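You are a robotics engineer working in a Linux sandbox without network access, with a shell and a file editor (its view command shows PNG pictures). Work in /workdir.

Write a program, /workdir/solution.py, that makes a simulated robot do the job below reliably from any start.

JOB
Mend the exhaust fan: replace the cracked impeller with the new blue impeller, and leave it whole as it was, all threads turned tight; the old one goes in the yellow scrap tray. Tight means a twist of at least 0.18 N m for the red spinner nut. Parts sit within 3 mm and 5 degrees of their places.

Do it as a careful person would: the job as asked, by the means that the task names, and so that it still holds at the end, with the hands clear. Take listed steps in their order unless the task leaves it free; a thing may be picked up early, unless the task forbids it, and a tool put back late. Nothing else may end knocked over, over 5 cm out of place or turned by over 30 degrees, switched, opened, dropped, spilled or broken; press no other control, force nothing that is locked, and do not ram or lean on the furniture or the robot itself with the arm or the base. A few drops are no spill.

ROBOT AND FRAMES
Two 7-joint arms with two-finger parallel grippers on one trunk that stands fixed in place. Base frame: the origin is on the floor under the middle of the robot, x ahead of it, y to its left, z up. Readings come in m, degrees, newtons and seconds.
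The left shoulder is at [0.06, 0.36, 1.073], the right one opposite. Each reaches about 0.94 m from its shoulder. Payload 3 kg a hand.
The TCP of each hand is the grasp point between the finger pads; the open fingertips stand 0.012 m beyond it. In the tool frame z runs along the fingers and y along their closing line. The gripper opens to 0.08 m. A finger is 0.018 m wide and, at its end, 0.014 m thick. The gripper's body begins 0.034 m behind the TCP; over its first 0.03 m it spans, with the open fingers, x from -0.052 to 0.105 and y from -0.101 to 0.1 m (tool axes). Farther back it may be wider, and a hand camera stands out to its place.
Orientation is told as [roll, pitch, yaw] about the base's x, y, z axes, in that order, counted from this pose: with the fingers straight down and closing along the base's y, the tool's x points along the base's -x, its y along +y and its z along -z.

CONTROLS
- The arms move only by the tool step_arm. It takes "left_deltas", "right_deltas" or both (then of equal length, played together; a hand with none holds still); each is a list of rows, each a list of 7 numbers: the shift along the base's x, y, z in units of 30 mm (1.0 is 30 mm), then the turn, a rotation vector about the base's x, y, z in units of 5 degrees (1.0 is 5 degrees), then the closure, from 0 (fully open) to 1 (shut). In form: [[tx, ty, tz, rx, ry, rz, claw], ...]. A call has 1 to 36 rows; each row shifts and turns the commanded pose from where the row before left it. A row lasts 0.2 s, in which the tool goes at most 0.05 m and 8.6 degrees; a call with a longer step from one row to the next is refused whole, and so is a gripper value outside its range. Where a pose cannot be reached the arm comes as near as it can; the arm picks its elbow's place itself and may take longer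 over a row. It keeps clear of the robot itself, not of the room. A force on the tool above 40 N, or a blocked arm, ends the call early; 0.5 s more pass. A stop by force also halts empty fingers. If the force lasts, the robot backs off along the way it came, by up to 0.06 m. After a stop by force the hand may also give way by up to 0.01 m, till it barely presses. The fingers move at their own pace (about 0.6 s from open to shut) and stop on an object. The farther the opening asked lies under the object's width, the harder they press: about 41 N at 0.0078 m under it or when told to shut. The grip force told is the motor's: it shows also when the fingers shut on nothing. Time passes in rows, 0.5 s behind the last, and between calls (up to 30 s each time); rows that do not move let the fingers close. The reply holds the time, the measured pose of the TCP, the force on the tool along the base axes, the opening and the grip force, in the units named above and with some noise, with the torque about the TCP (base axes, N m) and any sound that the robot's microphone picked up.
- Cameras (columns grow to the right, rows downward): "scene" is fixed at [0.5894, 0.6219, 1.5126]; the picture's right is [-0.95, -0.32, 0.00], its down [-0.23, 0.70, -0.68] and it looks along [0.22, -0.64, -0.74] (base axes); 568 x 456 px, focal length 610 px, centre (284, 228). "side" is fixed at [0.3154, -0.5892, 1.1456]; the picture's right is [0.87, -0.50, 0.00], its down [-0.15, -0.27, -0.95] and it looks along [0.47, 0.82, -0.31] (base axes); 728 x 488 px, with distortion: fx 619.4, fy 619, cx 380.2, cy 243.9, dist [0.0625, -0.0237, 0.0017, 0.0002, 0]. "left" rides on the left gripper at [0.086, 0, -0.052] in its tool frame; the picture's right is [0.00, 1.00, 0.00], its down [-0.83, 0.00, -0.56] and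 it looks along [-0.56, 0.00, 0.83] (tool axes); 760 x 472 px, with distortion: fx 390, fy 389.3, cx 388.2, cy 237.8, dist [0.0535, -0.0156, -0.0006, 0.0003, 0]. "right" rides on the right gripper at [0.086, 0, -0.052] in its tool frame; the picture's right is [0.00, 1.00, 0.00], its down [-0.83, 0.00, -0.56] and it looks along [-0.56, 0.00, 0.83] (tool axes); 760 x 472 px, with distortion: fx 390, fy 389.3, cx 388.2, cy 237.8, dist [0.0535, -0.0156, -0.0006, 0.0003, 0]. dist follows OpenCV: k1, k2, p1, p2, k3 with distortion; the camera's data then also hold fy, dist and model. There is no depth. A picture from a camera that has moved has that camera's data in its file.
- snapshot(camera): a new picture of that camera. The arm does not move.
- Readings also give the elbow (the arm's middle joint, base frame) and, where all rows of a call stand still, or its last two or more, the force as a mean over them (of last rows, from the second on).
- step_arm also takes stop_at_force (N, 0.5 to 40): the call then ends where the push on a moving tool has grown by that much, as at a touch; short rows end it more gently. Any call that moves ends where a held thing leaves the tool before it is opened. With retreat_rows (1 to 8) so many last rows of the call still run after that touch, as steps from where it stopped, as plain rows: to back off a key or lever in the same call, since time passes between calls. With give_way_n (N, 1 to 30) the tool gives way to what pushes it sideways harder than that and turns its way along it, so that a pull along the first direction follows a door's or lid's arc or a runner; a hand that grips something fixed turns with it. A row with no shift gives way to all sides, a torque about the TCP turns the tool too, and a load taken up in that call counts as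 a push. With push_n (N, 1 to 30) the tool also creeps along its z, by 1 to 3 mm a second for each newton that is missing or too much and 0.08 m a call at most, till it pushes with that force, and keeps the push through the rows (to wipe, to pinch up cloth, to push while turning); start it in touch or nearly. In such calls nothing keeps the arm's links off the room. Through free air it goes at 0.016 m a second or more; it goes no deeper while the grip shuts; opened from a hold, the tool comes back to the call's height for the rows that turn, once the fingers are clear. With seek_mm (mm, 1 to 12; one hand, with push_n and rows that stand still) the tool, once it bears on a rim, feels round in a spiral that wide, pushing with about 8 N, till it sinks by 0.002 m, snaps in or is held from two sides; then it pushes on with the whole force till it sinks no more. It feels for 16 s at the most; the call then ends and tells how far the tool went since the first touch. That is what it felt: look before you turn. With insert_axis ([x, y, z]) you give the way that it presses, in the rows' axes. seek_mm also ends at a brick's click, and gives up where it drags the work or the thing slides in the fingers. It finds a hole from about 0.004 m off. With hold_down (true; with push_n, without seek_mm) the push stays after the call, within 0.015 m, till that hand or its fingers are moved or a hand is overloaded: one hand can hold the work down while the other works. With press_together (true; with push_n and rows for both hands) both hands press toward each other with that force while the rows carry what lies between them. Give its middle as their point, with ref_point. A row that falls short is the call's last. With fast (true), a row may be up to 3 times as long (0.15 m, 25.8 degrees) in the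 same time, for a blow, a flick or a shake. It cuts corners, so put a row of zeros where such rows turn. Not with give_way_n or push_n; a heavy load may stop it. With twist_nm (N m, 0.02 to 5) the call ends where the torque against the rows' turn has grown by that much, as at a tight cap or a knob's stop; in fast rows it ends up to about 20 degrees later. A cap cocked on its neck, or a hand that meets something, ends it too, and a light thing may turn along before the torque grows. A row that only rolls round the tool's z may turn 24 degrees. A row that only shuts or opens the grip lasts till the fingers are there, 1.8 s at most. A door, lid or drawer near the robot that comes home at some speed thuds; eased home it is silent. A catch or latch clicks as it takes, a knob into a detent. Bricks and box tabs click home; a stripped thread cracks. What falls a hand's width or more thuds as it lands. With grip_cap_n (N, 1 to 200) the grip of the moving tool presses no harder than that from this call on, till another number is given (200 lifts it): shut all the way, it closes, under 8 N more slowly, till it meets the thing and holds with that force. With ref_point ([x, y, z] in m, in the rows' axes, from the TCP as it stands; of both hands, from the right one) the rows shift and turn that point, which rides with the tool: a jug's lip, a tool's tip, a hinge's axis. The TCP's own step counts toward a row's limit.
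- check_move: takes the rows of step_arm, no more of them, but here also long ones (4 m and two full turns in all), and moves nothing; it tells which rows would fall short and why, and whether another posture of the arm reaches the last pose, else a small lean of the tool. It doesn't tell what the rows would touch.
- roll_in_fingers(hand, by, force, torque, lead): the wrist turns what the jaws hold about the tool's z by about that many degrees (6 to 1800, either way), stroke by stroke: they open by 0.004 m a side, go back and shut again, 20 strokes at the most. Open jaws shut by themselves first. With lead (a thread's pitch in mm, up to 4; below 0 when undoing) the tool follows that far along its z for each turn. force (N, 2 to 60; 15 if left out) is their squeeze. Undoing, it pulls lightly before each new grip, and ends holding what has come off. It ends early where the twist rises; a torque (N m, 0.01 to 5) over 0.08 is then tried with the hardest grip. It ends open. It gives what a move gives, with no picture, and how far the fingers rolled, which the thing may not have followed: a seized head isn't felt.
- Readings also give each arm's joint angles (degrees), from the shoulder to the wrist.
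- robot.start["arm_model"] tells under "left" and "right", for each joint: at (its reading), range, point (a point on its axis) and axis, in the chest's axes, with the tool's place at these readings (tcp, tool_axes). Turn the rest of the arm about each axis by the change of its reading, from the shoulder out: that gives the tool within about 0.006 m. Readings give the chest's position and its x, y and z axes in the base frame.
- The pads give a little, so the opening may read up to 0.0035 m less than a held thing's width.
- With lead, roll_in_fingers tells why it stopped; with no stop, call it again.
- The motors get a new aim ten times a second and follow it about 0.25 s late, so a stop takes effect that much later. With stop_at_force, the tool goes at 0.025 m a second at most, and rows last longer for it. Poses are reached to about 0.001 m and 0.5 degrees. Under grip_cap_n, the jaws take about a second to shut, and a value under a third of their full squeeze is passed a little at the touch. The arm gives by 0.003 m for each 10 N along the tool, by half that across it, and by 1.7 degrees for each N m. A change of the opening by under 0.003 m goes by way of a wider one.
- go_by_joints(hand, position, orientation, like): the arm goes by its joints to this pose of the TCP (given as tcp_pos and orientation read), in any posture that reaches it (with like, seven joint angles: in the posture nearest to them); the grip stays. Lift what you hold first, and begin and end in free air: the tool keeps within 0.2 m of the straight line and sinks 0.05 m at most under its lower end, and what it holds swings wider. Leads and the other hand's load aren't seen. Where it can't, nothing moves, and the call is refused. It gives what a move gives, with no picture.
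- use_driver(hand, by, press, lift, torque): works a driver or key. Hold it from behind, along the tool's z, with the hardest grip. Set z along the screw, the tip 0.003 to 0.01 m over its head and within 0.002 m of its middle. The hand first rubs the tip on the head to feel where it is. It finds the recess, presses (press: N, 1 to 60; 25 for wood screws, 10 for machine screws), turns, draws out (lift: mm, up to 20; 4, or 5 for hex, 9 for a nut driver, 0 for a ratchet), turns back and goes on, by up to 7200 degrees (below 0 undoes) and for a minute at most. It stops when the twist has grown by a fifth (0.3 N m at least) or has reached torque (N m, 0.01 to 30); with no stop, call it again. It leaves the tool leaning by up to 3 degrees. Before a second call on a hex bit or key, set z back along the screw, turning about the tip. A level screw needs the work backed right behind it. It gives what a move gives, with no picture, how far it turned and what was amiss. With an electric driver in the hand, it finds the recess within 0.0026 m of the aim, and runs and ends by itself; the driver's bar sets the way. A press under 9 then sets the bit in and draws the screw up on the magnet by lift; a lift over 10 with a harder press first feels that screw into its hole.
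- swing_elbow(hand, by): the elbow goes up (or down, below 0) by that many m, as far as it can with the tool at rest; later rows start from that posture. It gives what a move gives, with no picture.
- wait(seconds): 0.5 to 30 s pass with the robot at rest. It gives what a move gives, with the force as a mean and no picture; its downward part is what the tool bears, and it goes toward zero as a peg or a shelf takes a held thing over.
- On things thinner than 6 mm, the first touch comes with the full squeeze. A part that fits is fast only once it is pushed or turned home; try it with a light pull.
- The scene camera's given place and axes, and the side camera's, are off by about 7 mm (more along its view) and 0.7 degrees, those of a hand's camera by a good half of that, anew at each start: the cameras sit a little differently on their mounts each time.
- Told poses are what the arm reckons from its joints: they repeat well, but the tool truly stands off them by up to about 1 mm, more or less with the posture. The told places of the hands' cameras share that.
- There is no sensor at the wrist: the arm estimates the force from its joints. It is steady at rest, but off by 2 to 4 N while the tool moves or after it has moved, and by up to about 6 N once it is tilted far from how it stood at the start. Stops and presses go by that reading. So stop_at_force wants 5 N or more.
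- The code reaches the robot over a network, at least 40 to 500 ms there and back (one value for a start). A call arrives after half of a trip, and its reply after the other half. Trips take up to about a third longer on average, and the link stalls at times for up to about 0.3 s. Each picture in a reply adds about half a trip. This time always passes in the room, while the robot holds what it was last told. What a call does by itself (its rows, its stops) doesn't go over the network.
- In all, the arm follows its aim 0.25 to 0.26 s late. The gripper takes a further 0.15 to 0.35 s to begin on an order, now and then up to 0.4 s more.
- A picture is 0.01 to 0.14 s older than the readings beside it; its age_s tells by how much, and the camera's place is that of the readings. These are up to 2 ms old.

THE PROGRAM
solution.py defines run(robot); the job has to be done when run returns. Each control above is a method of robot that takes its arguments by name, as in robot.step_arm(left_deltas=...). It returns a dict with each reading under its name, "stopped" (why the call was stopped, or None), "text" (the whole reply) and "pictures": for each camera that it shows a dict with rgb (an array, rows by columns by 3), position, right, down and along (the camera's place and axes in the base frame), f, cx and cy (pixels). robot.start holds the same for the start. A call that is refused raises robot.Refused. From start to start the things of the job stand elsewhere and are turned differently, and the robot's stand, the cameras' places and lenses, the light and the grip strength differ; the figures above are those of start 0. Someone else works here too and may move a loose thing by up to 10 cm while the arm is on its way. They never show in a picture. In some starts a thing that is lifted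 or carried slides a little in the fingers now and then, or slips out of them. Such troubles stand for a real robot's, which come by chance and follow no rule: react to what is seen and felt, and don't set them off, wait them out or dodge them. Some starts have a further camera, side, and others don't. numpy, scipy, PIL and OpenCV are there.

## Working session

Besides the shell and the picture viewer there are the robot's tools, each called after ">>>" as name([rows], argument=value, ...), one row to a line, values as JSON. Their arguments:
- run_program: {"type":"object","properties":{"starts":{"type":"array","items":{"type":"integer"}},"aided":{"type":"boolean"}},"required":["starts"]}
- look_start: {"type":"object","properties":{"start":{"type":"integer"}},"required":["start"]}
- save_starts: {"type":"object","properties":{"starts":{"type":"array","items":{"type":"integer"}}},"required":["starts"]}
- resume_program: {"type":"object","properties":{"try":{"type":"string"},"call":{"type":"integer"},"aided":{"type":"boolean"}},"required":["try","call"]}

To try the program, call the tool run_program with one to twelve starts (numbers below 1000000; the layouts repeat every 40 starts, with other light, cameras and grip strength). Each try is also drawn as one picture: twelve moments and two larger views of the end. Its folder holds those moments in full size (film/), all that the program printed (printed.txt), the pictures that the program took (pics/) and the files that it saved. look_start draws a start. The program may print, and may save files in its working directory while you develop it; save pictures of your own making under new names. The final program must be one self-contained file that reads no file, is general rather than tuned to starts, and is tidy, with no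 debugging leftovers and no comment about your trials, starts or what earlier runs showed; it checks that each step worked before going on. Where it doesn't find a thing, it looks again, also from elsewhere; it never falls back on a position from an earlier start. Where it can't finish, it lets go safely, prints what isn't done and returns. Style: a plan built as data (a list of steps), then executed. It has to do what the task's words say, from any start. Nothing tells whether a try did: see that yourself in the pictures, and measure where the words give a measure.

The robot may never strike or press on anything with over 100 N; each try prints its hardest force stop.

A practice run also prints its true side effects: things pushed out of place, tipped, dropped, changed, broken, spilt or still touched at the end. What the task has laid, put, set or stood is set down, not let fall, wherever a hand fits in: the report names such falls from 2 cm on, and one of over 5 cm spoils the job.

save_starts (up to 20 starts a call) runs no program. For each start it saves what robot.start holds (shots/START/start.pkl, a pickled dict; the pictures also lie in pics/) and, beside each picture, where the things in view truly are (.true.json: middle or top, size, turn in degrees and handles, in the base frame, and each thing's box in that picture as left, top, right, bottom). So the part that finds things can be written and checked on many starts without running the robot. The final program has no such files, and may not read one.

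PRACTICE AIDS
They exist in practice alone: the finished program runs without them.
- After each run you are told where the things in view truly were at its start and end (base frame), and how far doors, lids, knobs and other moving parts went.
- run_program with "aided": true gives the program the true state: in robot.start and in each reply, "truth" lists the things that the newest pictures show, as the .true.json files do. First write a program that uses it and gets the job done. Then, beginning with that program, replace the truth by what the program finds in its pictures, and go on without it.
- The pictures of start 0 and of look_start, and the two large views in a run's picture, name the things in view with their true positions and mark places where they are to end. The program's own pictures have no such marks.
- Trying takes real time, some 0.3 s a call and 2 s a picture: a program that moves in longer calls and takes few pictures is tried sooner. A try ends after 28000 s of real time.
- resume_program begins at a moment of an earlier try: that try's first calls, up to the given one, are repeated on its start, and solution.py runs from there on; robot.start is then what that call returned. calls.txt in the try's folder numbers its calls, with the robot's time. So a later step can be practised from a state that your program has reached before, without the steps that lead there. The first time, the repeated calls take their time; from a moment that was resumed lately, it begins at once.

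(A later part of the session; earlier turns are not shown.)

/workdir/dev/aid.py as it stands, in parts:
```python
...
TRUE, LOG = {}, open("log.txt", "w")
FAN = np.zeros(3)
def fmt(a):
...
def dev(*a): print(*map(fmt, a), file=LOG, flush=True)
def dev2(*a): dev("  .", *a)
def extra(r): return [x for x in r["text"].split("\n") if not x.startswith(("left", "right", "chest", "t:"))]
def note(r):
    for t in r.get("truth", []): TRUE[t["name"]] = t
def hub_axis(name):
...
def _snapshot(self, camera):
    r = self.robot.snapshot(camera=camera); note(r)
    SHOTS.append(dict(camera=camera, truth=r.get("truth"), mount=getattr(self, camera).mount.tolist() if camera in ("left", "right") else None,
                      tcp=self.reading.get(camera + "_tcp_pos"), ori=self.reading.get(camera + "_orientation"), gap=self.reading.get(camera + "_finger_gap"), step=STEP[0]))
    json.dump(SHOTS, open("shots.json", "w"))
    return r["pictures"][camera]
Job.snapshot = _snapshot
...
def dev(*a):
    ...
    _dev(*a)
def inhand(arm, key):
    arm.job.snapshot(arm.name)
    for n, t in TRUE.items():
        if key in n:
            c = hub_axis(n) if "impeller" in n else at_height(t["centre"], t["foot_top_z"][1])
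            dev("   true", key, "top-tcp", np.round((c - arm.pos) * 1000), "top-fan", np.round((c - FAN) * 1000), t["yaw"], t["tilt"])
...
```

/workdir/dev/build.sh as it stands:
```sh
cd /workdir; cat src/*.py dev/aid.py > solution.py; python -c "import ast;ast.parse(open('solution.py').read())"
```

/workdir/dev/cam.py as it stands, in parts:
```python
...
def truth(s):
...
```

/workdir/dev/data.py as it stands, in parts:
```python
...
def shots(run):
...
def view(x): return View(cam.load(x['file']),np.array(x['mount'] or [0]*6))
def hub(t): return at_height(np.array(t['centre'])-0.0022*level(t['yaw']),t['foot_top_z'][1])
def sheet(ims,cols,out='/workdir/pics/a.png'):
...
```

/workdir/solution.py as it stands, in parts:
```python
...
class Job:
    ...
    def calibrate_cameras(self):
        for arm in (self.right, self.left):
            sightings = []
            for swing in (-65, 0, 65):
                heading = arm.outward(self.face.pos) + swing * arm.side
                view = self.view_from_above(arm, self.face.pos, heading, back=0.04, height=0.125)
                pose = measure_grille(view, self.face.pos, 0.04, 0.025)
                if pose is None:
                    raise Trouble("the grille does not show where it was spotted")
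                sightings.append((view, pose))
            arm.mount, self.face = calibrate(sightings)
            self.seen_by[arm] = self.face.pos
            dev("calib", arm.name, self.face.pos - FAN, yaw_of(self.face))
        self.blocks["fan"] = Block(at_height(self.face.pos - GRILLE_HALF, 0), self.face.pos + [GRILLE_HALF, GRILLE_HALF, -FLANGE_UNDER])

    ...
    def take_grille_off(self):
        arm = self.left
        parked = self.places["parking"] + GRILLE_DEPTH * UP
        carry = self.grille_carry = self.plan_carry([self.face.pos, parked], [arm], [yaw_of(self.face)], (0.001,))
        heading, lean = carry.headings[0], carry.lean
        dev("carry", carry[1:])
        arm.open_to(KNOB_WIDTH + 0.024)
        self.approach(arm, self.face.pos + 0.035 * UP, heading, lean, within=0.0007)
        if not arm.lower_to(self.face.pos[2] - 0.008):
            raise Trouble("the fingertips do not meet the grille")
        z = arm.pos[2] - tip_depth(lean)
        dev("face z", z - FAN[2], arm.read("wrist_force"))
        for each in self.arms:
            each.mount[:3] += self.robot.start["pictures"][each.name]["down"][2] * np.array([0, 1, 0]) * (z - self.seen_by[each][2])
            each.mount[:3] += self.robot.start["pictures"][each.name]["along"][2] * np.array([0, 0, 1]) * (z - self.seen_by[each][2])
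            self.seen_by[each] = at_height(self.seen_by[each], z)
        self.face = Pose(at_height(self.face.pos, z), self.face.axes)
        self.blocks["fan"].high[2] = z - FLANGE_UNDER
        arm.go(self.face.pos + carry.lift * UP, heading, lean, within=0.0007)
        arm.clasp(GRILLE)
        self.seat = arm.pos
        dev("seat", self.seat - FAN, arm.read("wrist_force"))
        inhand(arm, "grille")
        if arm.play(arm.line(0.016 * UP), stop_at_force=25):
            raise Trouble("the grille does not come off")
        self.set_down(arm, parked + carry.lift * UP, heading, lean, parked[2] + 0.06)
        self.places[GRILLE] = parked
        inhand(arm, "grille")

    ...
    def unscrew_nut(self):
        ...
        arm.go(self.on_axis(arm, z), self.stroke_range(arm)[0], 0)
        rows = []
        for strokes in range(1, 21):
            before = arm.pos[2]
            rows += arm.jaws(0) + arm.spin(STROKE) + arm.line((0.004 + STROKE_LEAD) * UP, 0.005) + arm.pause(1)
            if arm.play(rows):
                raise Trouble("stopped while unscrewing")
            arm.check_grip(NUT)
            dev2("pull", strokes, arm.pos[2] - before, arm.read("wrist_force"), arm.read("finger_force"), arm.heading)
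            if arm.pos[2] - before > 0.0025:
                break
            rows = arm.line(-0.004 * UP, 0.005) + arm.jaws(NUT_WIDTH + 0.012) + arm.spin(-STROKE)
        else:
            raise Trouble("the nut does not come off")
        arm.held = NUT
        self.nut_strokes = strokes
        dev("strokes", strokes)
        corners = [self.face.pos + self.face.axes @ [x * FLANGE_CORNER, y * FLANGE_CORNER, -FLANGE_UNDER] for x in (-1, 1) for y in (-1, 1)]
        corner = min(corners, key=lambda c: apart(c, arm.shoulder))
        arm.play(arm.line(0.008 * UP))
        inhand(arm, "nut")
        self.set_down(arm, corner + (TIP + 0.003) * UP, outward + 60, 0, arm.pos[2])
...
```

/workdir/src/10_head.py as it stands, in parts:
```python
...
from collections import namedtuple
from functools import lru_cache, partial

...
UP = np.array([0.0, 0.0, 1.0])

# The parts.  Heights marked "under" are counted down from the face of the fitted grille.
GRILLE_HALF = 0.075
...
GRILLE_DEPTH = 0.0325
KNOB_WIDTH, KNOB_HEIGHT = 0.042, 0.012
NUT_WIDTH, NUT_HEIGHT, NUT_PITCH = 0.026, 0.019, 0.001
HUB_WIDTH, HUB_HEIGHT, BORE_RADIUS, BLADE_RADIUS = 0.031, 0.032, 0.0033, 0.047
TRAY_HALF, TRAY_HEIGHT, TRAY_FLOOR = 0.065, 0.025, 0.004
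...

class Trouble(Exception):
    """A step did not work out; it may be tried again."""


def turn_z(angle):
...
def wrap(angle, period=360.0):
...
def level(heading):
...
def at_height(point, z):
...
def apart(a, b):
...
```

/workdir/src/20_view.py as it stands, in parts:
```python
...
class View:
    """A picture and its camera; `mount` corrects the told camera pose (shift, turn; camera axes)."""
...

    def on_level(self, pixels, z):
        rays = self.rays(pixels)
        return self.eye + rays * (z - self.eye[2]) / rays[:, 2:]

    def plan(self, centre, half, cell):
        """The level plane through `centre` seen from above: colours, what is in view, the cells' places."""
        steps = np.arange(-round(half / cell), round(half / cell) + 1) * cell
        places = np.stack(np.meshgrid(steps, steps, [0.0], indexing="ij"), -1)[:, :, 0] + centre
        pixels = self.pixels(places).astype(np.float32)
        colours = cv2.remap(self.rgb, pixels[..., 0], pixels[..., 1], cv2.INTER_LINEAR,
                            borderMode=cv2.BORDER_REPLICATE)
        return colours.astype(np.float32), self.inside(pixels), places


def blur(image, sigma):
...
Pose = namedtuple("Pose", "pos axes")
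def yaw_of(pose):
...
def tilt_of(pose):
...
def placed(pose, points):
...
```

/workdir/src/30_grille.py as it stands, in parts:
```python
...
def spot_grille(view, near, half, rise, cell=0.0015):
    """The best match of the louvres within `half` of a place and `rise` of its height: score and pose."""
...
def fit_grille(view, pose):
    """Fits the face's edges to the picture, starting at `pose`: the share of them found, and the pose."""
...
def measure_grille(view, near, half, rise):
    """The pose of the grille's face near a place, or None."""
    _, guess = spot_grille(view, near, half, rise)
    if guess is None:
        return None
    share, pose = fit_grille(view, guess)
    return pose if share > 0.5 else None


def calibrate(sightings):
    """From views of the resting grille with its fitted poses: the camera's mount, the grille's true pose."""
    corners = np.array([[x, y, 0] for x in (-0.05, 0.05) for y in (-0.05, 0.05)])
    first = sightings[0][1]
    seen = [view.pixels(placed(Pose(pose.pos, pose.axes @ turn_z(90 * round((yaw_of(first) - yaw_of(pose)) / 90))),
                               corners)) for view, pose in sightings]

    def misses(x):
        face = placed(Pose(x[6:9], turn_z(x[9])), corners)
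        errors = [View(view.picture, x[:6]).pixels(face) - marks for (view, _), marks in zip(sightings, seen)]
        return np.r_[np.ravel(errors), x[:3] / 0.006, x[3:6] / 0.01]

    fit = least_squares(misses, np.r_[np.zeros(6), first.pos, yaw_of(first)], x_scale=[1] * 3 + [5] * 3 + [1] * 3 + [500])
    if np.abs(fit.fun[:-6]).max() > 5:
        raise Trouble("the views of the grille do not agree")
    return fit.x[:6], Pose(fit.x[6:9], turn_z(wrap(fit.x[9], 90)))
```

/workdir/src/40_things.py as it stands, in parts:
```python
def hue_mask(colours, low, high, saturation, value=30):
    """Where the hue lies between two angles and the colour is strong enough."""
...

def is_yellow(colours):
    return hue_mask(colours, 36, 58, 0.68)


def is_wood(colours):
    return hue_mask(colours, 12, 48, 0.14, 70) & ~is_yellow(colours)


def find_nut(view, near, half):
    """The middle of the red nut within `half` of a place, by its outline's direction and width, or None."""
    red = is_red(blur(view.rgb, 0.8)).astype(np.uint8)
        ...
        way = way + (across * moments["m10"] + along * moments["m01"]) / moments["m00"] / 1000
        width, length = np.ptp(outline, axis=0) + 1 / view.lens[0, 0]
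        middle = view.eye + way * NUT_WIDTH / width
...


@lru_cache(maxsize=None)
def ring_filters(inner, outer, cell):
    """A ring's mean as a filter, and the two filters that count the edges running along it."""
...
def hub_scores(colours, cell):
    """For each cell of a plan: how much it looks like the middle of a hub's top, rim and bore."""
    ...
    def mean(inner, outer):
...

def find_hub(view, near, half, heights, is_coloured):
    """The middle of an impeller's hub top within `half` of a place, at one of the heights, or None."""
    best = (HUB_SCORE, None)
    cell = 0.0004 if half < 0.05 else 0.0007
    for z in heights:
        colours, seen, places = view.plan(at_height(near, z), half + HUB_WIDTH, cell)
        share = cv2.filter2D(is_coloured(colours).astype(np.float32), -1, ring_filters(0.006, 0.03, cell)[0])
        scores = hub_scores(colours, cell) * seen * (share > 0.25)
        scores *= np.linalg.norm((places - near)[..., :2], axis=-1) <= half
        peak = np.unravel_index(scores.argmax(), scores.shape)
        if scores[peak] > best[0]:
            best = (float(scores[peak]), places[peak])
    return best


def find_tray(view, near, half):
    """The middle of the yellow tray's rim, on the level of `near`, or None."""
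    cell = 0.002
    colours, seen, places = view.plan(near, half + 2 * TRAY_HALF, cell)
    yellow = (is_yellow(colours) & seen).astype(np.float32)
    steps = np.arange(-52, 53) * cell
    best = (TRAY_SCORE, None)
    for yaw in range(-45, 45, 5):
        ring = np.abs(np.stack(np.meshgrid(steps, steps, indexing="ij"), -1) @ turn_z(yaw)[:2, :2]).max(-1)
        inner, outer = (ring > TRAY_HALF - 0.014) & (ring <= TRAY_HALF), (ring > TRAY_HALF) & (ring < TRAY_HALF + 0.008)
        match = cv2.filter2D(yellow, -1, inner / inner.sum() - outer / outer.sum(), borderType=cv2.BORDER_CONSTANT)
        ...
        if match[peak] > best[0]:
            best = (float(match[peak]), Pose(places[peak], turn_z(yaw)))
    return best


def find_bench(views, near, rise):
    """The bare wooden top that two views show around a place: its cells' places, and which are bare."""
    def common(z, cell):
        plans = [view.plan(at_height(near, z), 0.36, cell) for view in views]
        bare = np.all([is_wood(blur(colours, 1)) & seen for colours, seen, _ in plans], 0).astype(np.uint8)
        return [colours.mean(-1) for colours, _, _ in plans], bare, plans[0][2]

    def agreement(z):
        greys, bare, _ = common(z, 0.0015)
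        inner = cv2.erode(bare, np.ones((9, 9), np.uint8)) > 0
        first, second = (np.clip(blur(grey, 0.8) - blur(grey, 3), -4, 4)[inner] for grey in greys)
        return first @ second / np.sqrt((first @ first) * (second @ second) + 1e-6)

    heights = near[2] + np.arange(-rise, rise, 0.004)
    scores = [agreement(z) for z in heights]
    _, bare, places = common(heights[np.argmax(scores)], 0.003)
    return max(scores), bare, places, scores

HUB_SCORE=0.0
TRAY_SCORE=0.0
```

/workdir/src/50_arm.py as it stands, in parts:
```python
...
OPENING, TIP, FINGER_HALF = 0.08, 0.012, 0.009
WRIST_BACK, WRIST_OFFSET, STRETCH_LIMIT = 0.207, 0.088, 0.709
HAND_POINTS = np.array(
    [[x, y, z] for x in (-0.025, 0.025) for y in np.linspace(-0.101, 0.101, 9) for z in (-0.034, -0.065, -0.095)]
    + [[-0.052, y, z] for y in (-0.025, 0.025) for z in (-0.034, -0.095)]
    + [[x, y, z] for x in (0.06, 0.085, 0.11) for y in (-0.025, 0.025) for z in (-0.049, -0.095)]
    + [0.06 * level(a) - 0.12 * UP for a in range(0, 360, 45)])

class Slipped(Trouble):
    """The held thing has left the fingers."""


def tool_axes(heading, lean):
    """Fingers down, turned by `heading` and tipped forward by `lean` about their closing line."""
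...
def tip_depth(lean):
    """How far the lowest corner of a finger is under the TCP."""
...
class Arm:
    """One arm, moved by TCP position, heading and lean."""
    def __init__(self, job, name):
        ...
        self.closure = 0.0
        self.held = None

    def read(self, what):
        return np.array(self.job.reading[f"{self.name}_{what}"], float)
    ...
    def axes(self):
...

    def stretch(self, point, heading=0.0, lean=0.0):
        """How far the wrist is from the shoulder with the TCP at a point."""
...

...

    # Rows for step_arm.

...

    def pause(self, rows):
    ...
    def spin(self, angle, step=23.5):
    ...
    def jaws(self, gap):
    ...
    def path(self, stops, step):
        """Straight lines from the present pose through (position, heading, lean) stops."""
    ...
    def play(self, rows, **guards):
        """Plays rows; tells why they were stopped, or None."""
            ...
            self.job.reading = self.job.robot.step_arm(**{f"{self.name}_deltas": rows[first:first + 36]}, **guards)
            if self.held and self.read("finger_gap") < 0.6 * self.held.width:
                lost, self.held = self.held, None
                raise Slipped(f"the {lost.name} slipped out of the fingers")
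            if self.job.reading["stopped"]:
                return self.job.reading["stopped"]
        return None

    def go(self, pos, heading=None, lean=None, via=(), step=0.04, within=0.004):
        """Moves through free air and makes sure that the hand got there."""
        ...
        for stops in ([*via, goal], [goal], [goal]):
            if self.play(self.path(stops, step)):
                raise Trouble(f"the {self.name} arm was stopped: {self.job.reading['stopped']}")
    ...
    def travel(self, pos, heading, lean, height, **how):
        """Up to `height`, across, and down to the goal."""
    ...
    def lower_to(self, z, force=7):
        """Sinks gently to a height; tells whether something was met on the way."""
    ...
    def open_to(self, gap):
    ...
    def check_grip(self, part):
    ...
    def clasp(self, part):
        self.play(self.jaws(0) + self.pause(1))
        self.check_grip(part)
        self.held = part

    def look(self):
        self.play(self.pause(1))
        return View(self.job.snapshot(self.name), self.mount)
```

View /workdir/pics/a.png

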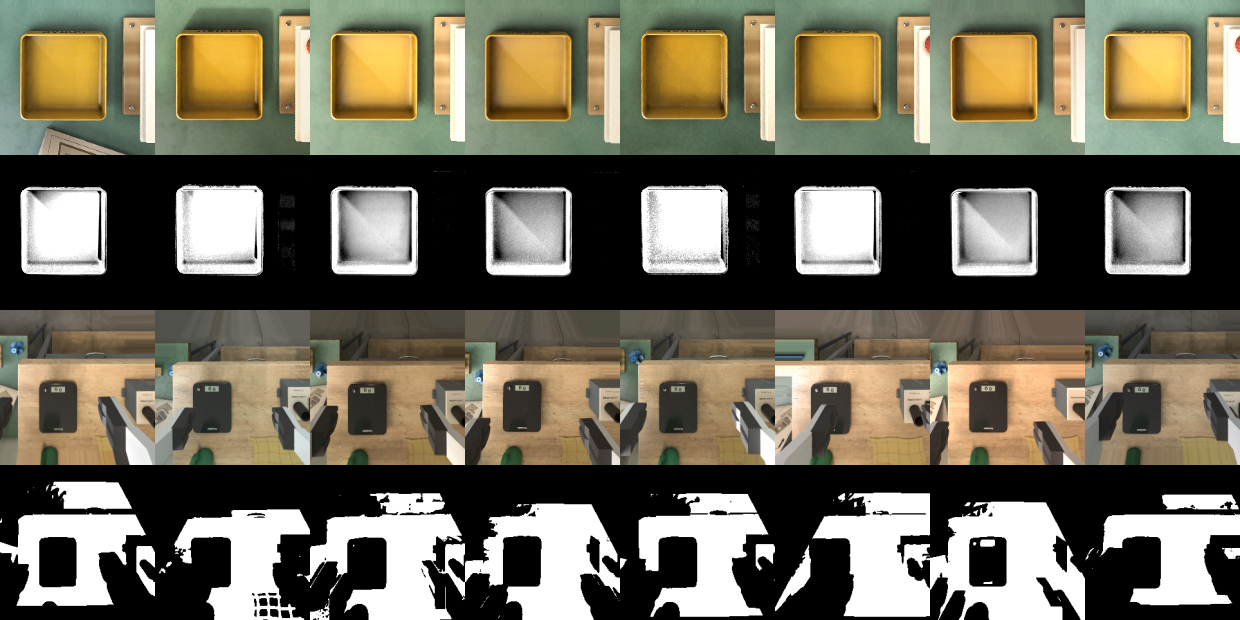

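```bash
cd /workdir; python - <<'E'
s=open('src/40_things.py').read()
a=s.index('def find_bench'); 
s=s[:a]+'''def find_bench(views, near, rise):
    """The level wooden top that two views show around a place: which cells of it are bare, and their places."""
    cell = 0.0015

    def compare(z):
        plans = [view.plan(at_height(near, z), 0.36, cell) for view in views]
        wood = np.all([is_wood(blur(colours, 2)) & seen for colours, seen, _ in plans], 0)
        inner = cv2.erode(wood.astype(np.uint8), np.ones((7, 7), np.uint8))
        greys = [colours.mean(-1) for colours, _, _ in plans]
        first, second = (np.clip(blur(grey, 0.8) - blur(grey, 3), -3, 3) * inner for grey in greys)
        alike = blur(first * second, 7) / np.sqrt(blur(first ** 2, 7) * blur(second ** 2, 7) + 1e-4) * wood
        return np.mean(alike ** 3), alike > 0.3, greys[0], plans[0][2]

    z = max(near[2] + np.arange(-rise, rise, 0.008), key=lambda z: compare(z)[0])
    _, top, grey, places = max((compare(z + lift) for lift in (-0.003, 0, 0.003)), key=lambda c: c[0])
    if top.any():
        top &= grey > 0.62 * np.median(grey[top])
    return cv2.medianBlur(top.astype(np.uint8), 9), places

HUB_SCORE=0.0
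TRAY_SCORE=0.0
'''
s=s.replace('''    yellow = (is_yellow(colours) & seen).astype(np.float32)
''','''    yellow = np.clip(yellowness(colours) / 0.15 - 1.9, 0, 1) * seen
''').replace('''def is_yellow(colours):
    return hue_mask(colours, 36, 58, 0.68)
''','''def yellowness(colours):
    return (colours[..., :2].min(-1) - colours[..., 2]) / (colours.max(-1) + 10)
''').replace("0.14, 70) & ~is_yellow(colours)","0.1, 60) & (yellowness(colours) < 0.36)")
s=s.replace("(ring > TRAY_HALF - 0.014) &","(ring > TRAY_HALF - 0.01) &")
open('src/40_things.py','w').write(s)
E
cat > /tmp/a.py <<'E'
exec(open('/workdir/dev/data.py').read())
np.set_printoptions(precision=1,suppress=True,linewidth=200)
ims=[]
import time
for s in (0,1,2,4,5,6,7,23):
    S=shots(f'runs/018_start{s}'); out=''
    for i in (13,16,14):
        x=S[i]; c=at_height(S[13]['T']['yellow scrap tray']['centre'],0.765); v=view(x)
        sc,m=find_tray(v,c+[.02,.02,0],.12); out+=f' {sc:.2f}{(m.pos-c)*1000} {yaw_of(m):.0f}'
    g=np.array(cam.truth(s)['white grille']['centre']); t=time.time()
    bare,places=find_bench([view(S[6]),view(S[7])],np.array([g[0]+.05,g[1]+.55,0.88]),0.1)
    print(s,out,places[0,0,2].round(3),time.time()-t)
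    im=view(S[7]).plan(places[240,240],0.36,0.0015)[0]; im[...,1]+=bare*60
    ims.append(cv2.resize(im[60:420],None,fx=.65,fy=.65,interpolation=cv2.INTER_AREA))
sheet(ims,4)
E
python /tmp/a.py
```

```text
0  0.86[-2.  0.  0.] 0 0.68[0. 0. 0.] 0 0.00[-80. 156.   0.] -30 0.881 3.624224901199341
1  0.84[-4.  2.  0.] 0 0.82[0. 0. 0.] 0 0.29[-2.  6.  0.] 0 0.868 3.6555275917053223
2  0.80[-4.  0.  0.] 0 0.83[0. 2. 0.] 0 0.51[-2. 10.  0.] 0 0.876 3.4128856658935547
4  0.80[-2.  0.  0.] 0 0.88[ 0. -2.  0.] 0 0.50[-2.  8.  0.] 0 0.887 3.4957916736602783
5  0.85[-4.  2.  0.] 0 0.83[-2.  0.  0.] 0 0.57[-4. 10.  0.] 0 0.881 3.512270927429199
6  0.82[-2.  0.  0.] 0 0.84[ 0. -4.  0.] 0 0.31[-2.  6.  0.] 0 0.879 3.6907706260681152
7  0.80[0. 0. 0.] 0 0.83[2. 2. 0.] 0 0.46[ 0. 10.  0.] 0 0.881 3.731731414794922
23  0.80[-2. -2.  0.] 0 0.85[ 0. -2.  0.] 0 0.24[-2.  6.  0.] 0 0.879 3.549421787261963
```

View /workdir/pics/a.png

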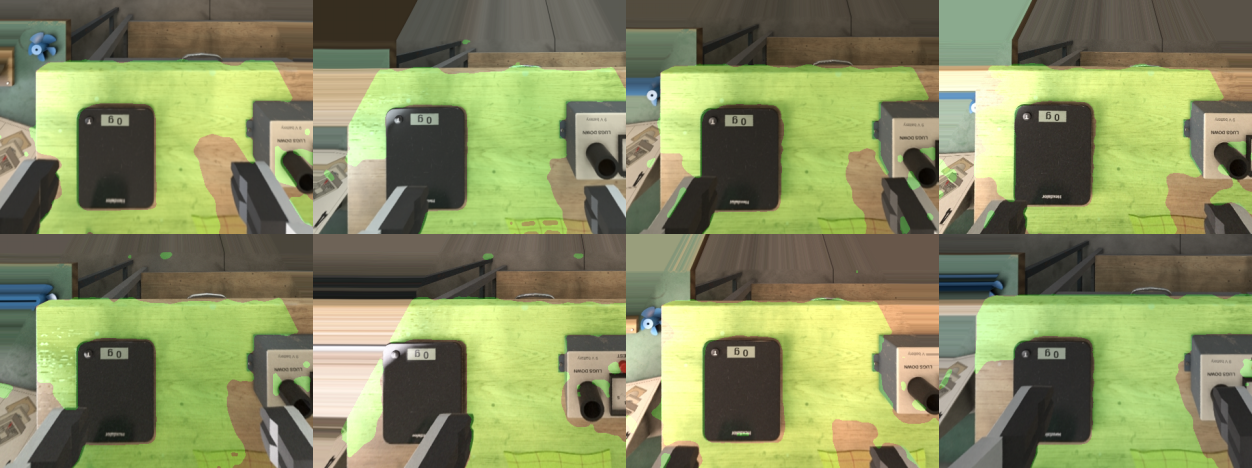

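```bash
cd /workdir; sed -i 's/HUB_WIDTH, HUB_HEIGHT, BORE_RADIUS, BLADE_RADIUS = 0.031,/HUB_WIDTH, HUB_HEIGHT, BORE_RADIUS, BLADE_RADIUS = 0.0315,/' src/10_head.py; cat > /tmp/a.py <<'E'
exec(open('/workdir/dev/data.py').read())
np.set_printoptions(precision=1,suppress=True,linewidth=200)
import time
def both(v,c,near,col):
    true=(0,None); false=(0,None)
    for z in np.arange(0.764,0.852,0.004):
        cell=0.0007
        colours, seen, places = v.plan(at_height(near, z), 0.2, cell)
        share = cv2.filter2D(col(colours).astype(np.float32), -1, ring_filters(0.006, 0.03, cell)[0])
        sc = hub_scores(colours, cell) * seen * (share > 0.25)
        q=v.eye+(c-v.eye)*(z-v.eye[2])/(c[2]-v.eye[2])
        d=np.linalg.norm((places-q)[...,:2],axis=-1)
        for k,m in((0,d<0.005),(1,d>0.012)):
            a=sc*m; p=np.unravel_index(a.argmax(),a.shape)
            if k==0 and a[p]>true[0]: true=(a[p],places[p])
            if k==1 and a[p]>false[0]: false=(a[p],places[p])
    f=lambda t:f'{t[0]:.2f}{(t[1]-c)*1000 if t[1] is not None else None}'
    return f(true)+' F'+f(false)
for s in (0,1,2,5,6,7,23):
    S=shots(f'runs/018_start{s}'); out=f'{s}: '; g=np.array(cam.truth(s)['white grille']['centre'])
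    for i,n,near in ((17,'new blue impeller',[0.05,.16,0]),(13,'cracked impeller',[0.05,-.1,0]),(16,'cracked impeller',[0,-.1,0])):
        x=S[i]; out+=' | '+both(view(x),hub(x['T'][n]),g+near,is_blue if 'blue' in n else is_brown)
    print(out)
E
time python /tmp/a.py
```

```text
0:  | 0.95[-1.6  0.4  0. ] F0.36[-21.9   9.5  76. ] | 0.46[-0.1 -2.9  2. ] F0.52[-70.1 -75.  -34. ] | 0.69[-1.  -1.5  0. ] F0.50[-48.6 -41.4  52. ]
1:  | 0.89[ 2.5  0.5 -4. ] F0.37[-20.6  26.4   8. ] | 0.49[-7.4 -7.8 10. ] F0.52[-80.9 -86.9   2. ] | 0.73[ 0.5  3.1 -4. ] F0.52[21.5 13.6 24. ]
2:  | 0.91[ 3.9 -1.5 -4. ] F0.47[-14.3  30.7  16. ] | 0.50[ 1.3  2.7 -2. ] F0.54[-71.5 -75.  -30. ] | 0.71[-2.4 -3.2  4. ] F0.45[-31.1 -43.1  64. ]
5:  | 0.92[-1.2 -0.5  0. ] F0.37[-15.9  -4.7  76. ] | 0.40[-0.9  2.  -2. ] F0.48[-33.1 -15.5  -2. ] | 0.72[-3.2 -3.3  4. ] F0.50[-38.9 -36.9  60. ]
6:  | 0.93[-1.1 -0.9  0. ] F0.38[-16.5 -27.5  24. ] | 0.45[-25.3 -28.1  38. ] F0.58[-29.5 -15.5  -6. ] | 0.72[-0.7 -2.7  0. ] F0.46[-32.2 -60.8  72. ]
7:  | 0.92[ 0.3 -1.3  0. ] F0.42[-30.5  30.2  28. ] | 0.48[-23.9 -32.3  42. ] F0.53[-68.7 -72.9 -38. ] | 0.71[-0.1 -2.3  4. ] F0.46[-28.1 -33.1  52. ]
23:  | 0.92[-0.6 -0.1  0. ] F0.41[-9.7 34.2 -8. ] | 0.50[-23.2 -26.7  38. ] F0.52[-69.4 -74.3 -38. ] | 0.79[ 0.1 -2.5  0. ] F0.42[-30.7  12.2  68. ]
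real	1m26.438s
user	1m24.915s
sys	0m2.661s
```

```bash
cd /workdir; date; python - <<'E'
s=open('src/40_things.py').read()
s=s.replace("HUB_SCORE=0.0\nTRAY_SCORE=0.0\n","")
s=s.replace("np.ptp(outline, axis=0) + 1 / view.lens[0, 0]","np.ptp(outline, axis=0)")
a=s.index('def find_hub'); b=s.index('def find_tray')
s=s[:a]+'''def find_hub(view, near, half, heights, is_coloured):
    """The middle of an impeller's hub top within `half` of a place, at about one of the heights, or None."""
    def best_on(centre, half, cell):
        colours, seen, places = view.plan(centre, half + HUB_WIDTH, cell)
        share = cv2.filter2D(is_coloured(colours).astype(np.float32), -1, ring_filters(0.006, 0.03, cell)[0])
        scores = hub_scores(colours, cell) * seen * (share > 0.25)
        scores *= np.linalg.norm((places - centre)[..., :2], axis=-1) <= half
        return scores.max(), tuple(places[np.unravel_index(scores.argmax(), scores.shape)])

    _, rough = max(best_on(at_height(near, z), half, 0.0007) for z in heights)
    score, top = max(best_on(view.along_ray(np.array(rough), rough[2] + lift), 0.004, 0.0004)
                     for lift in np.arange(-0.008, 0.0081, 0.002))
    return np.array(top) if score > 0.58 else None


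'''+s[b:]
s=s.replace("best = (TRAY_SCORE, None)","best = (0.4, None)").replace("""            best = (float(match[peak]), Pose(places[peak], turn_z(yaw)))
    return best
""","""            best = (float(match[peak]), Pose(places[peak], turn_z(yaw)))
    return best[1]
""").replace("The middle of the yellow tray's rim, on the level of `near`, or None.","The pose of the yellow tray's rim on the level of `near`, or None.")
a=s.index('def find_bench')
s=s[:a]+'''def find_bench(views, near, rise):
    """The level wooden top that a row of views shows around a place: its bare cells, and all cells' places."""
    def compare(z):
        plans = [view.plan(at_height(near, z), 0.36, 0.0015) for view in views]
        woods = [is_wood(blur(colours, 2)) & seen for colours, seen, _ in plans]
        greys = [colours.mean(-1) for colours, _, _ in plans]
        grains = [np.clip(blur(grey, 0.8) - blur(grey, 3), -3, 3) for grey in greys]
        score, top = 0.0, np.zeros_like(woods[0])
        for i in range(1, len(views)):
            wood = woods[i - 1] & woods[i]
            inner = cv2.erode(wood.astype(np.uint8), np.ones((7, 7), np.uint8))
            first, second = grains[i - 1] * inner, grains[i] * inner
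            alike = blur(first * second, 7) / np.sqrt(blur(first ** 2, 7) * blur(second ** 2, 7) + 1e-4) * wood
            score += np.mean(alike ** 3)
            if alike.max() > 0.3:
                top |= (alike > 0.3) & (greys[i] > 0.62 * np.median(greys[i][alike > 0.3]))
        return score, top, plans[0][2]

    z = max(near[2] + np.arange(-rise, rise, 0.008), key=lambda z: compare(z)[0])
    _, top, places = max((compare(z + lift) for lift in (-0.003, 0, 0.003)), key=lambda found: found[0])
    return cv2.medianBlur(top.astype(np.uint8), 15), places

'''
open('src/40_things.py','w').write(s)

s=open('src/20_view.py').read()
a=s.index('    def on_level'); b=s.index('    def plan')
s=s[:a]+'''    def along_ray(self, point, z):
        """The place at height `z` that shows where `point` does."""
        return self.eye + (point - self.eye) * (z - self.eye[2]) / (point[2] - self.eye[2])

'''+s[b:]
open('src/20_view.py','w').write(s)

s=open('src/30_grille.py').read()
s=s.replace('''def calibrate(sightings):
    """From views of the resting grille with its fitted poses: the camera's mount, the grille's true pose."""''','''def calibrate(sightings, felt_height=None):
    """From views of the resting grille with its fitted poses: the camera's mount and the grille's pose."""''')
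s=s.replace('''        return np.r_[np.ravel(errors), x[:3] / 0.006, x[3:6] / 0.01]
''','''        off_felt = 0 if felt_height is None else x[8] - felt_height
        return np.r_[np.ravel(errors), x[:3] / 0.006, x[3:6] / 0.01, off_felt / 0.0001]
''').replace("fit.fun[:-6]","fit.fun[:-7]")
s=s.replace('''    return pose if share > 0.5 else None
''','''    return pose if share > 0.45 else None


def measure_held_grille(view, expected):
    """The pose of the face of a grille in the fingers, which may have slid down in them, or None."""
    fits = [fit_grille(view, Pose(expected.pos - slid * UP, expected.axes)) for slid in (0, 0.003, 0.006, 0.009)]
    share, pose = max(fits, key=lambda fit: fit[0])
    return pose if share > 0.4 else None
''')
open('src/30_grille.py','w').write(s)

s=open('src/50_arm.py').read()
a=s.index('    def stretch(self'); b=s.index('    # Rows for step_arm')
s=s[:a]+'''    def wrist(self, point, heading=0.0, lean=0.0):
        """Where the middle of the wrist is with the TCP at a point."""
        along = tool_axes(heading, lean)[:, 2]
        span = point - WRIST_BACK * along - self.shoulder
        sideways = span - along * (span @ along)
        return self.shoulder + span - WRIST_OFFSET * sideways / np.linalg.norm(sideways)

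    def stretch(self, point, heading=0.0, lean=0.0):
        return float(np.linalg.norm(self.wrist(point, heading, lean) - self.shoulder))

    def reaches(self, point, heading=0.0, lean=0.0):
        return self.stretch(point, heading, lean) <= STRETCH_LIMIT

'''+s[b:]
s=s.replace("WRIST_BACK, WRIST_OFFSET, STRETCH_LIMIT = 0.207, 0.088, 0.709","WRIST_BACK, WRIST_OFFSET, WRIST_RADIUS, STRETCH_LIMIT = 0.207, 0.088, 0.07, 0.71")
s=s.replace('''            if self.held and self.read("finger_gap") < 0.6 * self.held.width:
                lost, self.held = self.held, None
                raise Slipped(f"the {lost.name} slipped out of the fingers")
            if self.job.reading["stopped"]:
                return self.job.reading["stopped"]
''','''            stopped = self.job.reading["stopped"]
            if self.held and (self.read("finger_gap") < 0.6 * self.held.width or "left the tool" in (stopped or "")):
                lost, self.held = self.held, None
                self.job.places[lost] = at_height(self.pos, self.job.places[lost][2])
                raise Trouble(f"the {lost.name} slipped out of the fingers")
            if stopped:
                return stopped
''').replace('''class Slipped(Trouble):
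    """The held thing has left the fingers."""


''','')
s=s.replace("if self.play(self.path(stops, step)):","if self.play(self.path(stops, step) + self.pause(1)):")
s=s.replace('''        self.play(self.jaws(0) + self.pause(1))
        self.check_grip(part)
        self.held = part
''','''        """Shuts the fingers on a part, and eases the arm over to where a fixed part has drawn it."""
        before, line = self.pos, self.axes[:, 1]
        self.play(self.jaws(0) + self.pause(1))
        self.check_grip(part)
        drawn = line @ (self.pos - before)
        if abs(drawn) > 0.0008:
            self.play(self.line(drawn * line))
        self.held = part
''')
s=s.replace('''        self.play(self.pause(1))
        return View(''','''        return View(''')
open('src/50_arm.py','w').write(s)

s=open('src/10_head.py').read()
a=s.index('# The parts.'); b=s.index('class Trouble')
s=s[:a]+'''GRILLE_HALF, GRILLE_DEPTH, KNOB_WIDTH = 0.075, 0.0325, 0.042
GRILLE_BARS = ((0.030, 0.034), (0.041, 0.045), (0.052, 0.056), (0.062, GRILLE_HALF))
NUT_WIDTH, NUT_HEIGHT, NUT_MIDDLE, NUT_PITCH = 0.026, 0.019, 0.0068, 0.001
HUB_WIDTH, HUB_HEIGHT, BORE_RADIUS = 0.0315, 0.032, 0.0033
TRAY_HALF, TRAY_HEIGHT, TRAY_FLOOR = 0.065, 0.025, 0.004
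FLANGE_CORNER = 0.052
TIGHT_NM = 0.18

# Levels of the fan, counted from the face of its grille.
SHAFT_TOP, FLANGE, HUB_TOP, TABLE = -0.0185, -0.0255, -0.0265, -0.0925


'''+s[b:]
s=s.replace("lru_cache, partial","lru_cache")
open('src/10_head.py','w').write(s)
E
cat > src/60_job.py <<'E'

# ---------------------------------------------------------------------------- finding and carrying

# `grip` is how high over a part's foot the fingertips stand when they take it.
Part = namedtuple("Part", "name width grip")
GRILLE = Part("grille", KNOB_WIDTH, GRILLE_DEPTH + 0.001)
NUT = Part("spinner nut", NUT_WIDTH, 0.0015)
OLD_IMPELLER = Part("cracked impeller", HUB_WIDTH, 0.02)
NEW_IMPELLER = Part("new impeller", HUB_WIDTH, 0.02)
TRAY = Part("scrap tray", 2 * TRAY_HALF, 0.0)
Block = namedtuple("Block", "low high")
Carry = namedtuple("Carry", "arm lean headings over_foot")
HOVER = 0.07


class Workplace:
    """What is known of the fan and the things around it, and how they are found and carried."""

    def __init__(self, robot):
        self.robot, self.reading = robot, robot.start
        self.left, self.right = self.arms = Arm(self, "left"), Arm(self, "right")
        self.face = None        # pose of the grille's face on the fan
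        self.axis = {}          # the fan's axis as each arm reckons it
        self.blocks = {}        # what a hand has to keep clear of
        self.places = {}        # where each thing's foot was last seen, set down or lost
        self.refuges = {}       # where each thing can be set down in need

    def snapshot(self, camera):
        return self.robot.snapshot(camera=camera)["pictures"][camera]

    def height(self, level_of_fan):
        return self.face.pos[2] + level_of_fan

    def on_axis(self, arm, z):
        return at_height(self.axis[arm], z)

    def nearer_arm(self, point):
        return min(self.arms, key=lambda arm: arm.stretch(point))

    def retire(self, arm):
        if np.linalg.norm(arm.pos - arm.rest) > 0.02:
            arm.travel(arm.rest, 0, 0, self.height(0.13) if self.face else arm.pos[2])

    def approach(self, arm, pos, heading, lean, **how):
        """Clears the other arm away and brings this one to a pose from above."""
        self.retire(self.right if arm is self.left else self.left)
        near = apart(arm.pos, pos) < 0.02 and abs(arm.heading - heading) < 10
        arm.travel(pos, heading, lean, pos[2] if near or not self.face else self.height(0.13), **how)

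    def look_from(self, arm, pos, heading):
        """A picture with the TCP at a place, or as near it as the arm gets."""
        while not arm.reaches(pos, heading):
            pos = pos - 0.005 * level(arm.outward(pos))
        self.approach(arm, pos, heading, 0)
        return arm.look()

    def supports(self, point):
        """The heights on which a thing can stand at a place."""
        if apart(point, self.face.pos) < 0.008:
            return [self.height(level_of_fan) for level_of_fan in (HUB_TOP - HUB_HEIGHT, HUB_TOP, SHAFT_TOP)]
        in_tray = TRAY in self.places and apart(point, self.places[TRAY]) < TRAY_HALF
        return [self.height(TABLE) + TRAY_FLOOR * in_tray, self.height(FLANGE)]

    def see(self, part, view, near, half):
        """The pose of a thing's foot, if a picture shows it within `half` of a place."""
        if part is TRAY:
            rim = find_tray(view, at_height(near, self.height(TABLE) + TRAY_HEIGHT), half)
            return rim and Pose(rim.pos - (TRAY_HEIGHT - TRAY_FLOOR) * UP, rim.axes)
        if part is GRILLE:
            face = (measure_grille(view, near + GRILLE_DEPTH * UP, half, 0.012)
                    or measure_grille(view, at_height(near, self.height(0.02)), half, 0.09))
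            return face and Pose(face.pos - GRILLE_DEPTH * UP, face.axes)
        if part is NUT:
            point, over_foot = find_nut(view, near, half), NUT_MIDDLE
        else:
            heights = self.height(TABLE) + HUB_HEIGHT + np.arange(0, 0.085, 0.007)
            point = find_hub(view, near, half, heights, is_blue if part is NEW_IMPELLER else is_brown)
            over_foot = HUB_HEIGHT
        if point is None:
            return None
        support = min(self.supports(point), key=lambda z: abs(z + over_foot - point[2]))
        if abs(support + over_foot - point[2]) < 0.007:
            point = view.along_ray(point, support + over_foot)
        return Pose(point - over_foot * UP, np.eye(3))

    def search(self, part, places, arm=None):
        """Looks around each place in turn, then at each from other sides: the pose of the thing's foot, or None."""
        for swing in (0, 55, -55):
            for near in places:
                looker = arm or self.nearer_arm(near)
                heading = looker.outward(near) + swing
                over = at_height(near, max(self.height(0.14), near[2] + 0.17))
                found = self.see(part, self.look_from(looker, over - 0.04 * level(heading), heading), near, 0.16)
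                if found:
                    self.places[part] = found.pos
                    dev("found", part.name, found.pos, yaw_of(found), tilt_of(found), truth_of(part))
                    return found
        return None

    def locate(self, part, first_side=1, arm=None):
        """Finds a thing where it last was, or else around the fan."""
        around = [at_height(self.face.pos + [x, y * first_side, 0], self.height(TABLE))
                  for x, y in ((0.02, 0.16), (0.02, -0.16), (-0.06, 0))]
        known = [place[part] for place in (self.places, self.refuges) if part in place]
        found = self.search(part, known, arm) or self.search(part, around, arm)
        if not found:
            raise Trouble(f"the {part.name} is not in sight")
        return found

    def clearance(self, arm, pos, heading, lean):
        points = np.vstack([pos + HAND_POINTS @ tool_axes(heading, lean).T, arm.wrist(pos, heading, lean)])
        radii = np.r_[np.zeros(len(HAND_POINTS)), WRIST_RADIUS]
        gaps = [np.linalg.norm(np.clip(points, low, high) - points, axis=1) for low, high in self.blocks.values()]
        return np.min(np.array(gaps + [points[:, 2] - self.height(TABLE)]) - radii)

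    def best_heading(self, arm, pos, lean, headings=None):
        """The cost of the handiest heading for working at a point, and that heading, or None."""
        outward = arm.outward(pos)
        options = []
        for heading in headings or outward + arm.side * np.arange(-190, 101, 10):
            if all(arm.reaches(pos + rise * UP, heading, lean) for rise in (0, HOVER, 0.13)):
                gap = self.clearance(arm, pos, heading, lean)
                if gap > 0.005:
                    options.append((abs(heading - outward) / 15 + 400 * max(0, 0.025 - gap), float(heading)))
        return min(options, default=None)

    def plan_carry(self, part, feet, arms=None, headings=None, leans=range(-36, 37, 4)):
        """An arm, one lean and a heading for each place of the part's foot that keep the hand clear, or None."""
        options = []
        for arm in arms or self.arms:
            for lean in leans:
                for higher in (0, 0.002, 0.004) if part.width == HUB_WIDTH else (0,):
                    over_foot = part.grip + higher + tip_depth(lean)
                    found = [self.best_heading(arm, foot + over_foot * UP, lean, choice)
                             for foot, choice in zip(feet, headings or [None] * len(feet))]
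                    if all(found):
                        cost = abs(lean) + 2000 * higher + sum(cost for cost, _ in found)
                        options.append((cost, Carry(arm, lean, [heading for _, heading in found], over_foot)))
        return min(options, key=lambda option: option[0])[1] if options else None

    def reach_around(self, part, carry, foot, look_again=True):
        """Brings the open fingers down around a part, after a last look from just above it."""
        dev("carry", part.name, carry.arm.name, carry.lean, np.round(carry.headings), carry.over_foot)
        arm, heading = carry.arm, carry.headings[0]
        arm.open_to(part.width + 0.024)
        self.approach(arm, foot + (carry.over_foot + HOVER) * UP, heading, carry.lean)
        if look_again:
            found = self.see(part, arm.look(), foot, 0.03)
            dev("again", found and found.pos, truth_of(part))
            if not found or apart(found.pos, foot) > 0.012:
                raise Trouble(f"the {part.name} is no longer where it was seen")
            foot = found.pos
            if part is GRILLE:
                heading += wrap(yaw_of(found) - heading, 90)
        grip = foot + carry.over_foot * UP
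        arm.go(grip + 0.022 * UP, heading, carry.lean, within=0.0008)
        touched = arm.lower_to(grip[2] - 0.003 * (part is GRILLE))
        if touched and arm.pos[2] > grip[2] + 0.005:
            raise Trouble(f"the fingers met something over the {part.name}")
        arm.go(at_height(grip, arm.pos[2] + 0.001 * touched), heading, carry.lean, within=0.0008)
        self.places[part] = foot
        arm.over_foot = carry.over_foot

    def set_down(self, arm, foot, heading, height, early=0.013):
        """Carries the held part to a place, lowers it till it stands, lets go and rises."""
        part, grip = arm.held, foot + arm.over_foot * UP
        arm.travel(grip + (early + 0.007) * UP, heading, arm.lean, height, step=0.03)
        if not arm.lower_to(grip[2] - 0.012):
            raise Trouble(f"nothing bears the {part.name} there")
        dev("set down", part.name, arm.pos - grip)
        if arm.pos[2] > grip[2] + early:
            raise Trouble(f"something is in the way under the {part.name}")
        self.places[part] = foot
        arm.open_to(part.width + 0.016)
        arm.go(arm.pos + HOVER * UP)

    def carry_height(self, arm, *feet):
        """A TCP height at which the held part passes over the fan and the places of its foot."""
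        tops = [self.height(FLANGE) + (NUT_HEIGHT if "nut" in self.blocks else 0), self.height(SHAFT_TOP)]
        if arm.held is GRILLE:
            tops.append(self.refuges[GRILLE][2] + 0.028)
        return max(tops + [foot[2] for foot in feet]) + 0.018 + arm.over_foot

    def move(self, part, foot, goal):
        """Takes a round part and sets it down elsewhere."""
        carry = self.plan_carry(part, [foot, goal])
        if not carry:
            raise Trouble(f"no hand gets at the {part.name}")
        self.reach_around(part, carry, foot)
        carry.arm.clasp(part)
        self.set_down(carry.arm, goal, carry.headings[1], self.carry_height(carry.arm, foot, goal))

    def let_go(self):
        """Sets down whatever is held and lifts the hands off the work."""
        for arm in self.arms:
            with suppress(Trouble, self.robot.Refused):
                if arm.held:
                    refuge = self.refuges[arm.held]
                    self.set_down(arm, refuge, arm.heading, self.carry_height(arm, refuge), early=0.035)
            with suppress(Trouble, self.robot.Refused):
                if arm.held:
                    arm.lower_to(self.height(TABLE))
            with suppress(Trouble, self.robot.Refused):
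                if self.face and arm.pos[2] < self.height(0.13):
                    arm.open_to(max(0.04, float(arm.read("finger_gap")) + 0.014))
                    arm.go(at_height(arm.pos, min(arm.pos[2] + HOVER, self.height(0.14))))

E
cat > src/70_steps.py <<'E'

# ---------------------------------------------------------------------------- the job

WORK_MIDDLE = np.array([0.70, 0.0, 0.83])
STROKE = 235
NUT_AJAR = NUT_WIDTH + 0.012
OVER_HUB = 0.003
CHECK_NM = TIGHT_NM + 0.03


class Job(Workplace):
    """The steps of the job.  Each checks its result, and can begin anew after a trouble."""

    def __init__(self, robot):
        super().__init__(robot)
        self.seat = None        # the grille's face on the fan as the hand that holds it sees it
        self.nut_arm = None
        self.nut_state = "tight"
        self.thread = 0.0       # how far the nut had to be turned to come off

    # Looking around.

    def overviews(self):
        pictures = self.robot.start["pictures"]
        for camera in sorted(pictures, key=lambda name: name not in ("left", "right")):
            yield View(pictures[camera])
        for arm in self.arms:
            for y in (0.15, -0.05):
                yield self.look_from(arm, np.array([0.55, y * arm.side, 1.12]), 0)
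        self.clear_hands()
        yield View(self.snapshot("scene"))

    def find_fan(self):
        best, self.face = (0.3, None), None
        for view in self.overviews():
            best = max(best, spot_grille(view, WORK_MIDDLE, 0.3, 0.03, 0.002), key=lambda match: match[0])
            if best[0] > 0.5:
                break
        self.face = best[1]
        if not self.face:
            raise Trouble("the grille is not in sight")

    def sight_grille(self, arm):
        """Three views of the grille from different sides, each with the pose that it shows."""
        sightings = []
        for swing in (-65, 0, 65):
            heading = arm.outward(self.face.pos) + swing * arm.side
            view = self.look_from(arm, self.face.pos + 0.125 * UP - 0.04 * level(heading), heading)
            pose = measure_grille(view, self.face.pos, 0.05, 0.035)
            if not pose:
                raise Trouble("the grille does not show where it was spotted")
            sightings.append((view, pose))
        return sightings

    def calibrate_cameras(self):
        """Fits each hand camera's mount to the grille, whose height the nearer arm feels."""
        self.nut_arm = self.nearer_arm(self.face.pos)
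        sightings = {}
        for arm in sorted(self.arms, key=lambda arm: arm is self.nut_arm):
            arm.mount = np.zeros(6)
            sightings[arm] = self.sight_grille(arm)
            _, self.face = calibrate(sightings[arm])
        arm = self.nut_arm
        self.approach(arm, self.face.pos + (TIP + 0.03) * UP, yaw_of(self.face), 0)
        if not arm.lower_to(self.face.pos[2] + TIP - 0.03):
            raise Trouble("the fingertips do not meet the grille")
        felt = arm.pos[2] - TIP
        arm.go(arm.pos + 0.04 * UP)
        for arm, views in sightings.items():
            arm.mount, self.face = calibrate(views, felt)
            self.axis[arm] = self.face.pos
            dev("calib", arm.name, self.face.pos - FAN, yaw_of(self.face))
        half = GRILLE_HALF * np.abs(self.face.axes[0]).sum()
        self.blocks["fan"] = Block(at_height(self.face.pos - half, 0), self.face.pos + [half, half, FLANGE])
        self.places[GRILLE] = self.face.pos - GRILLE_DEPTH * UP

    def find_parking(self):
        """Finds a bare patch of the bench, left of the fan, that takes the grille."""
        arm = self.left
        for height, aside in ((0.29, 0.53), (0.34, 0.58), (0.25, 0.46)):
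            views = [self.look_from(arm, self.face.pos + [x, aside + y, height], 0)
                     for x, y in ((-0.12, -0.11), (-0.04, 0), (-0.11, 0.11))]
            bare, places = find_bench(views, self.face.pos + [0.05, aside, 0.03], 0.1)
            cell = places[1, 0, 0] - places[0, 0, 0]
            margin = cv2.distanceTransform(np.pad(bare, 1), cv2.DIST_C, 3)[1:-1, 1:-1] * cell - GRILLE_HALF
            worth = np.minimum(margin, 0.028) - 0.1 * np.linalg.norm(places - arm.shoulder, axis=-1)
            best = np.unravel_index(np.where(margin > 0.012, worth, -1).argmax(), worth.shape)
            dev("parking", places[best] - FAN, margin[best])
            if margin[best] > 0.012:
                labels = cv2.connectedComponents(cv2.morphologyEx(bare, cv2.MORPH_OPEN, np.ones((15, 15), np.uint8)))[1]
                top = labels == labels[best]
                corner = places[int(np.percentile(top.argmax(0)[top.any(0)], 25)),
                                int(np.percentile(top.argmax(1)[top.any(1)], 25))]
                self.blocks["bench"] = Block(at_height(corner, 0), corner + [1, 1, 0])
                self.refuges[GRILLE] = places[best]
                dev("bench", corner - FAN)
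                return
        raise Trouble("no free place for the grille is in sight")

    # The grille.

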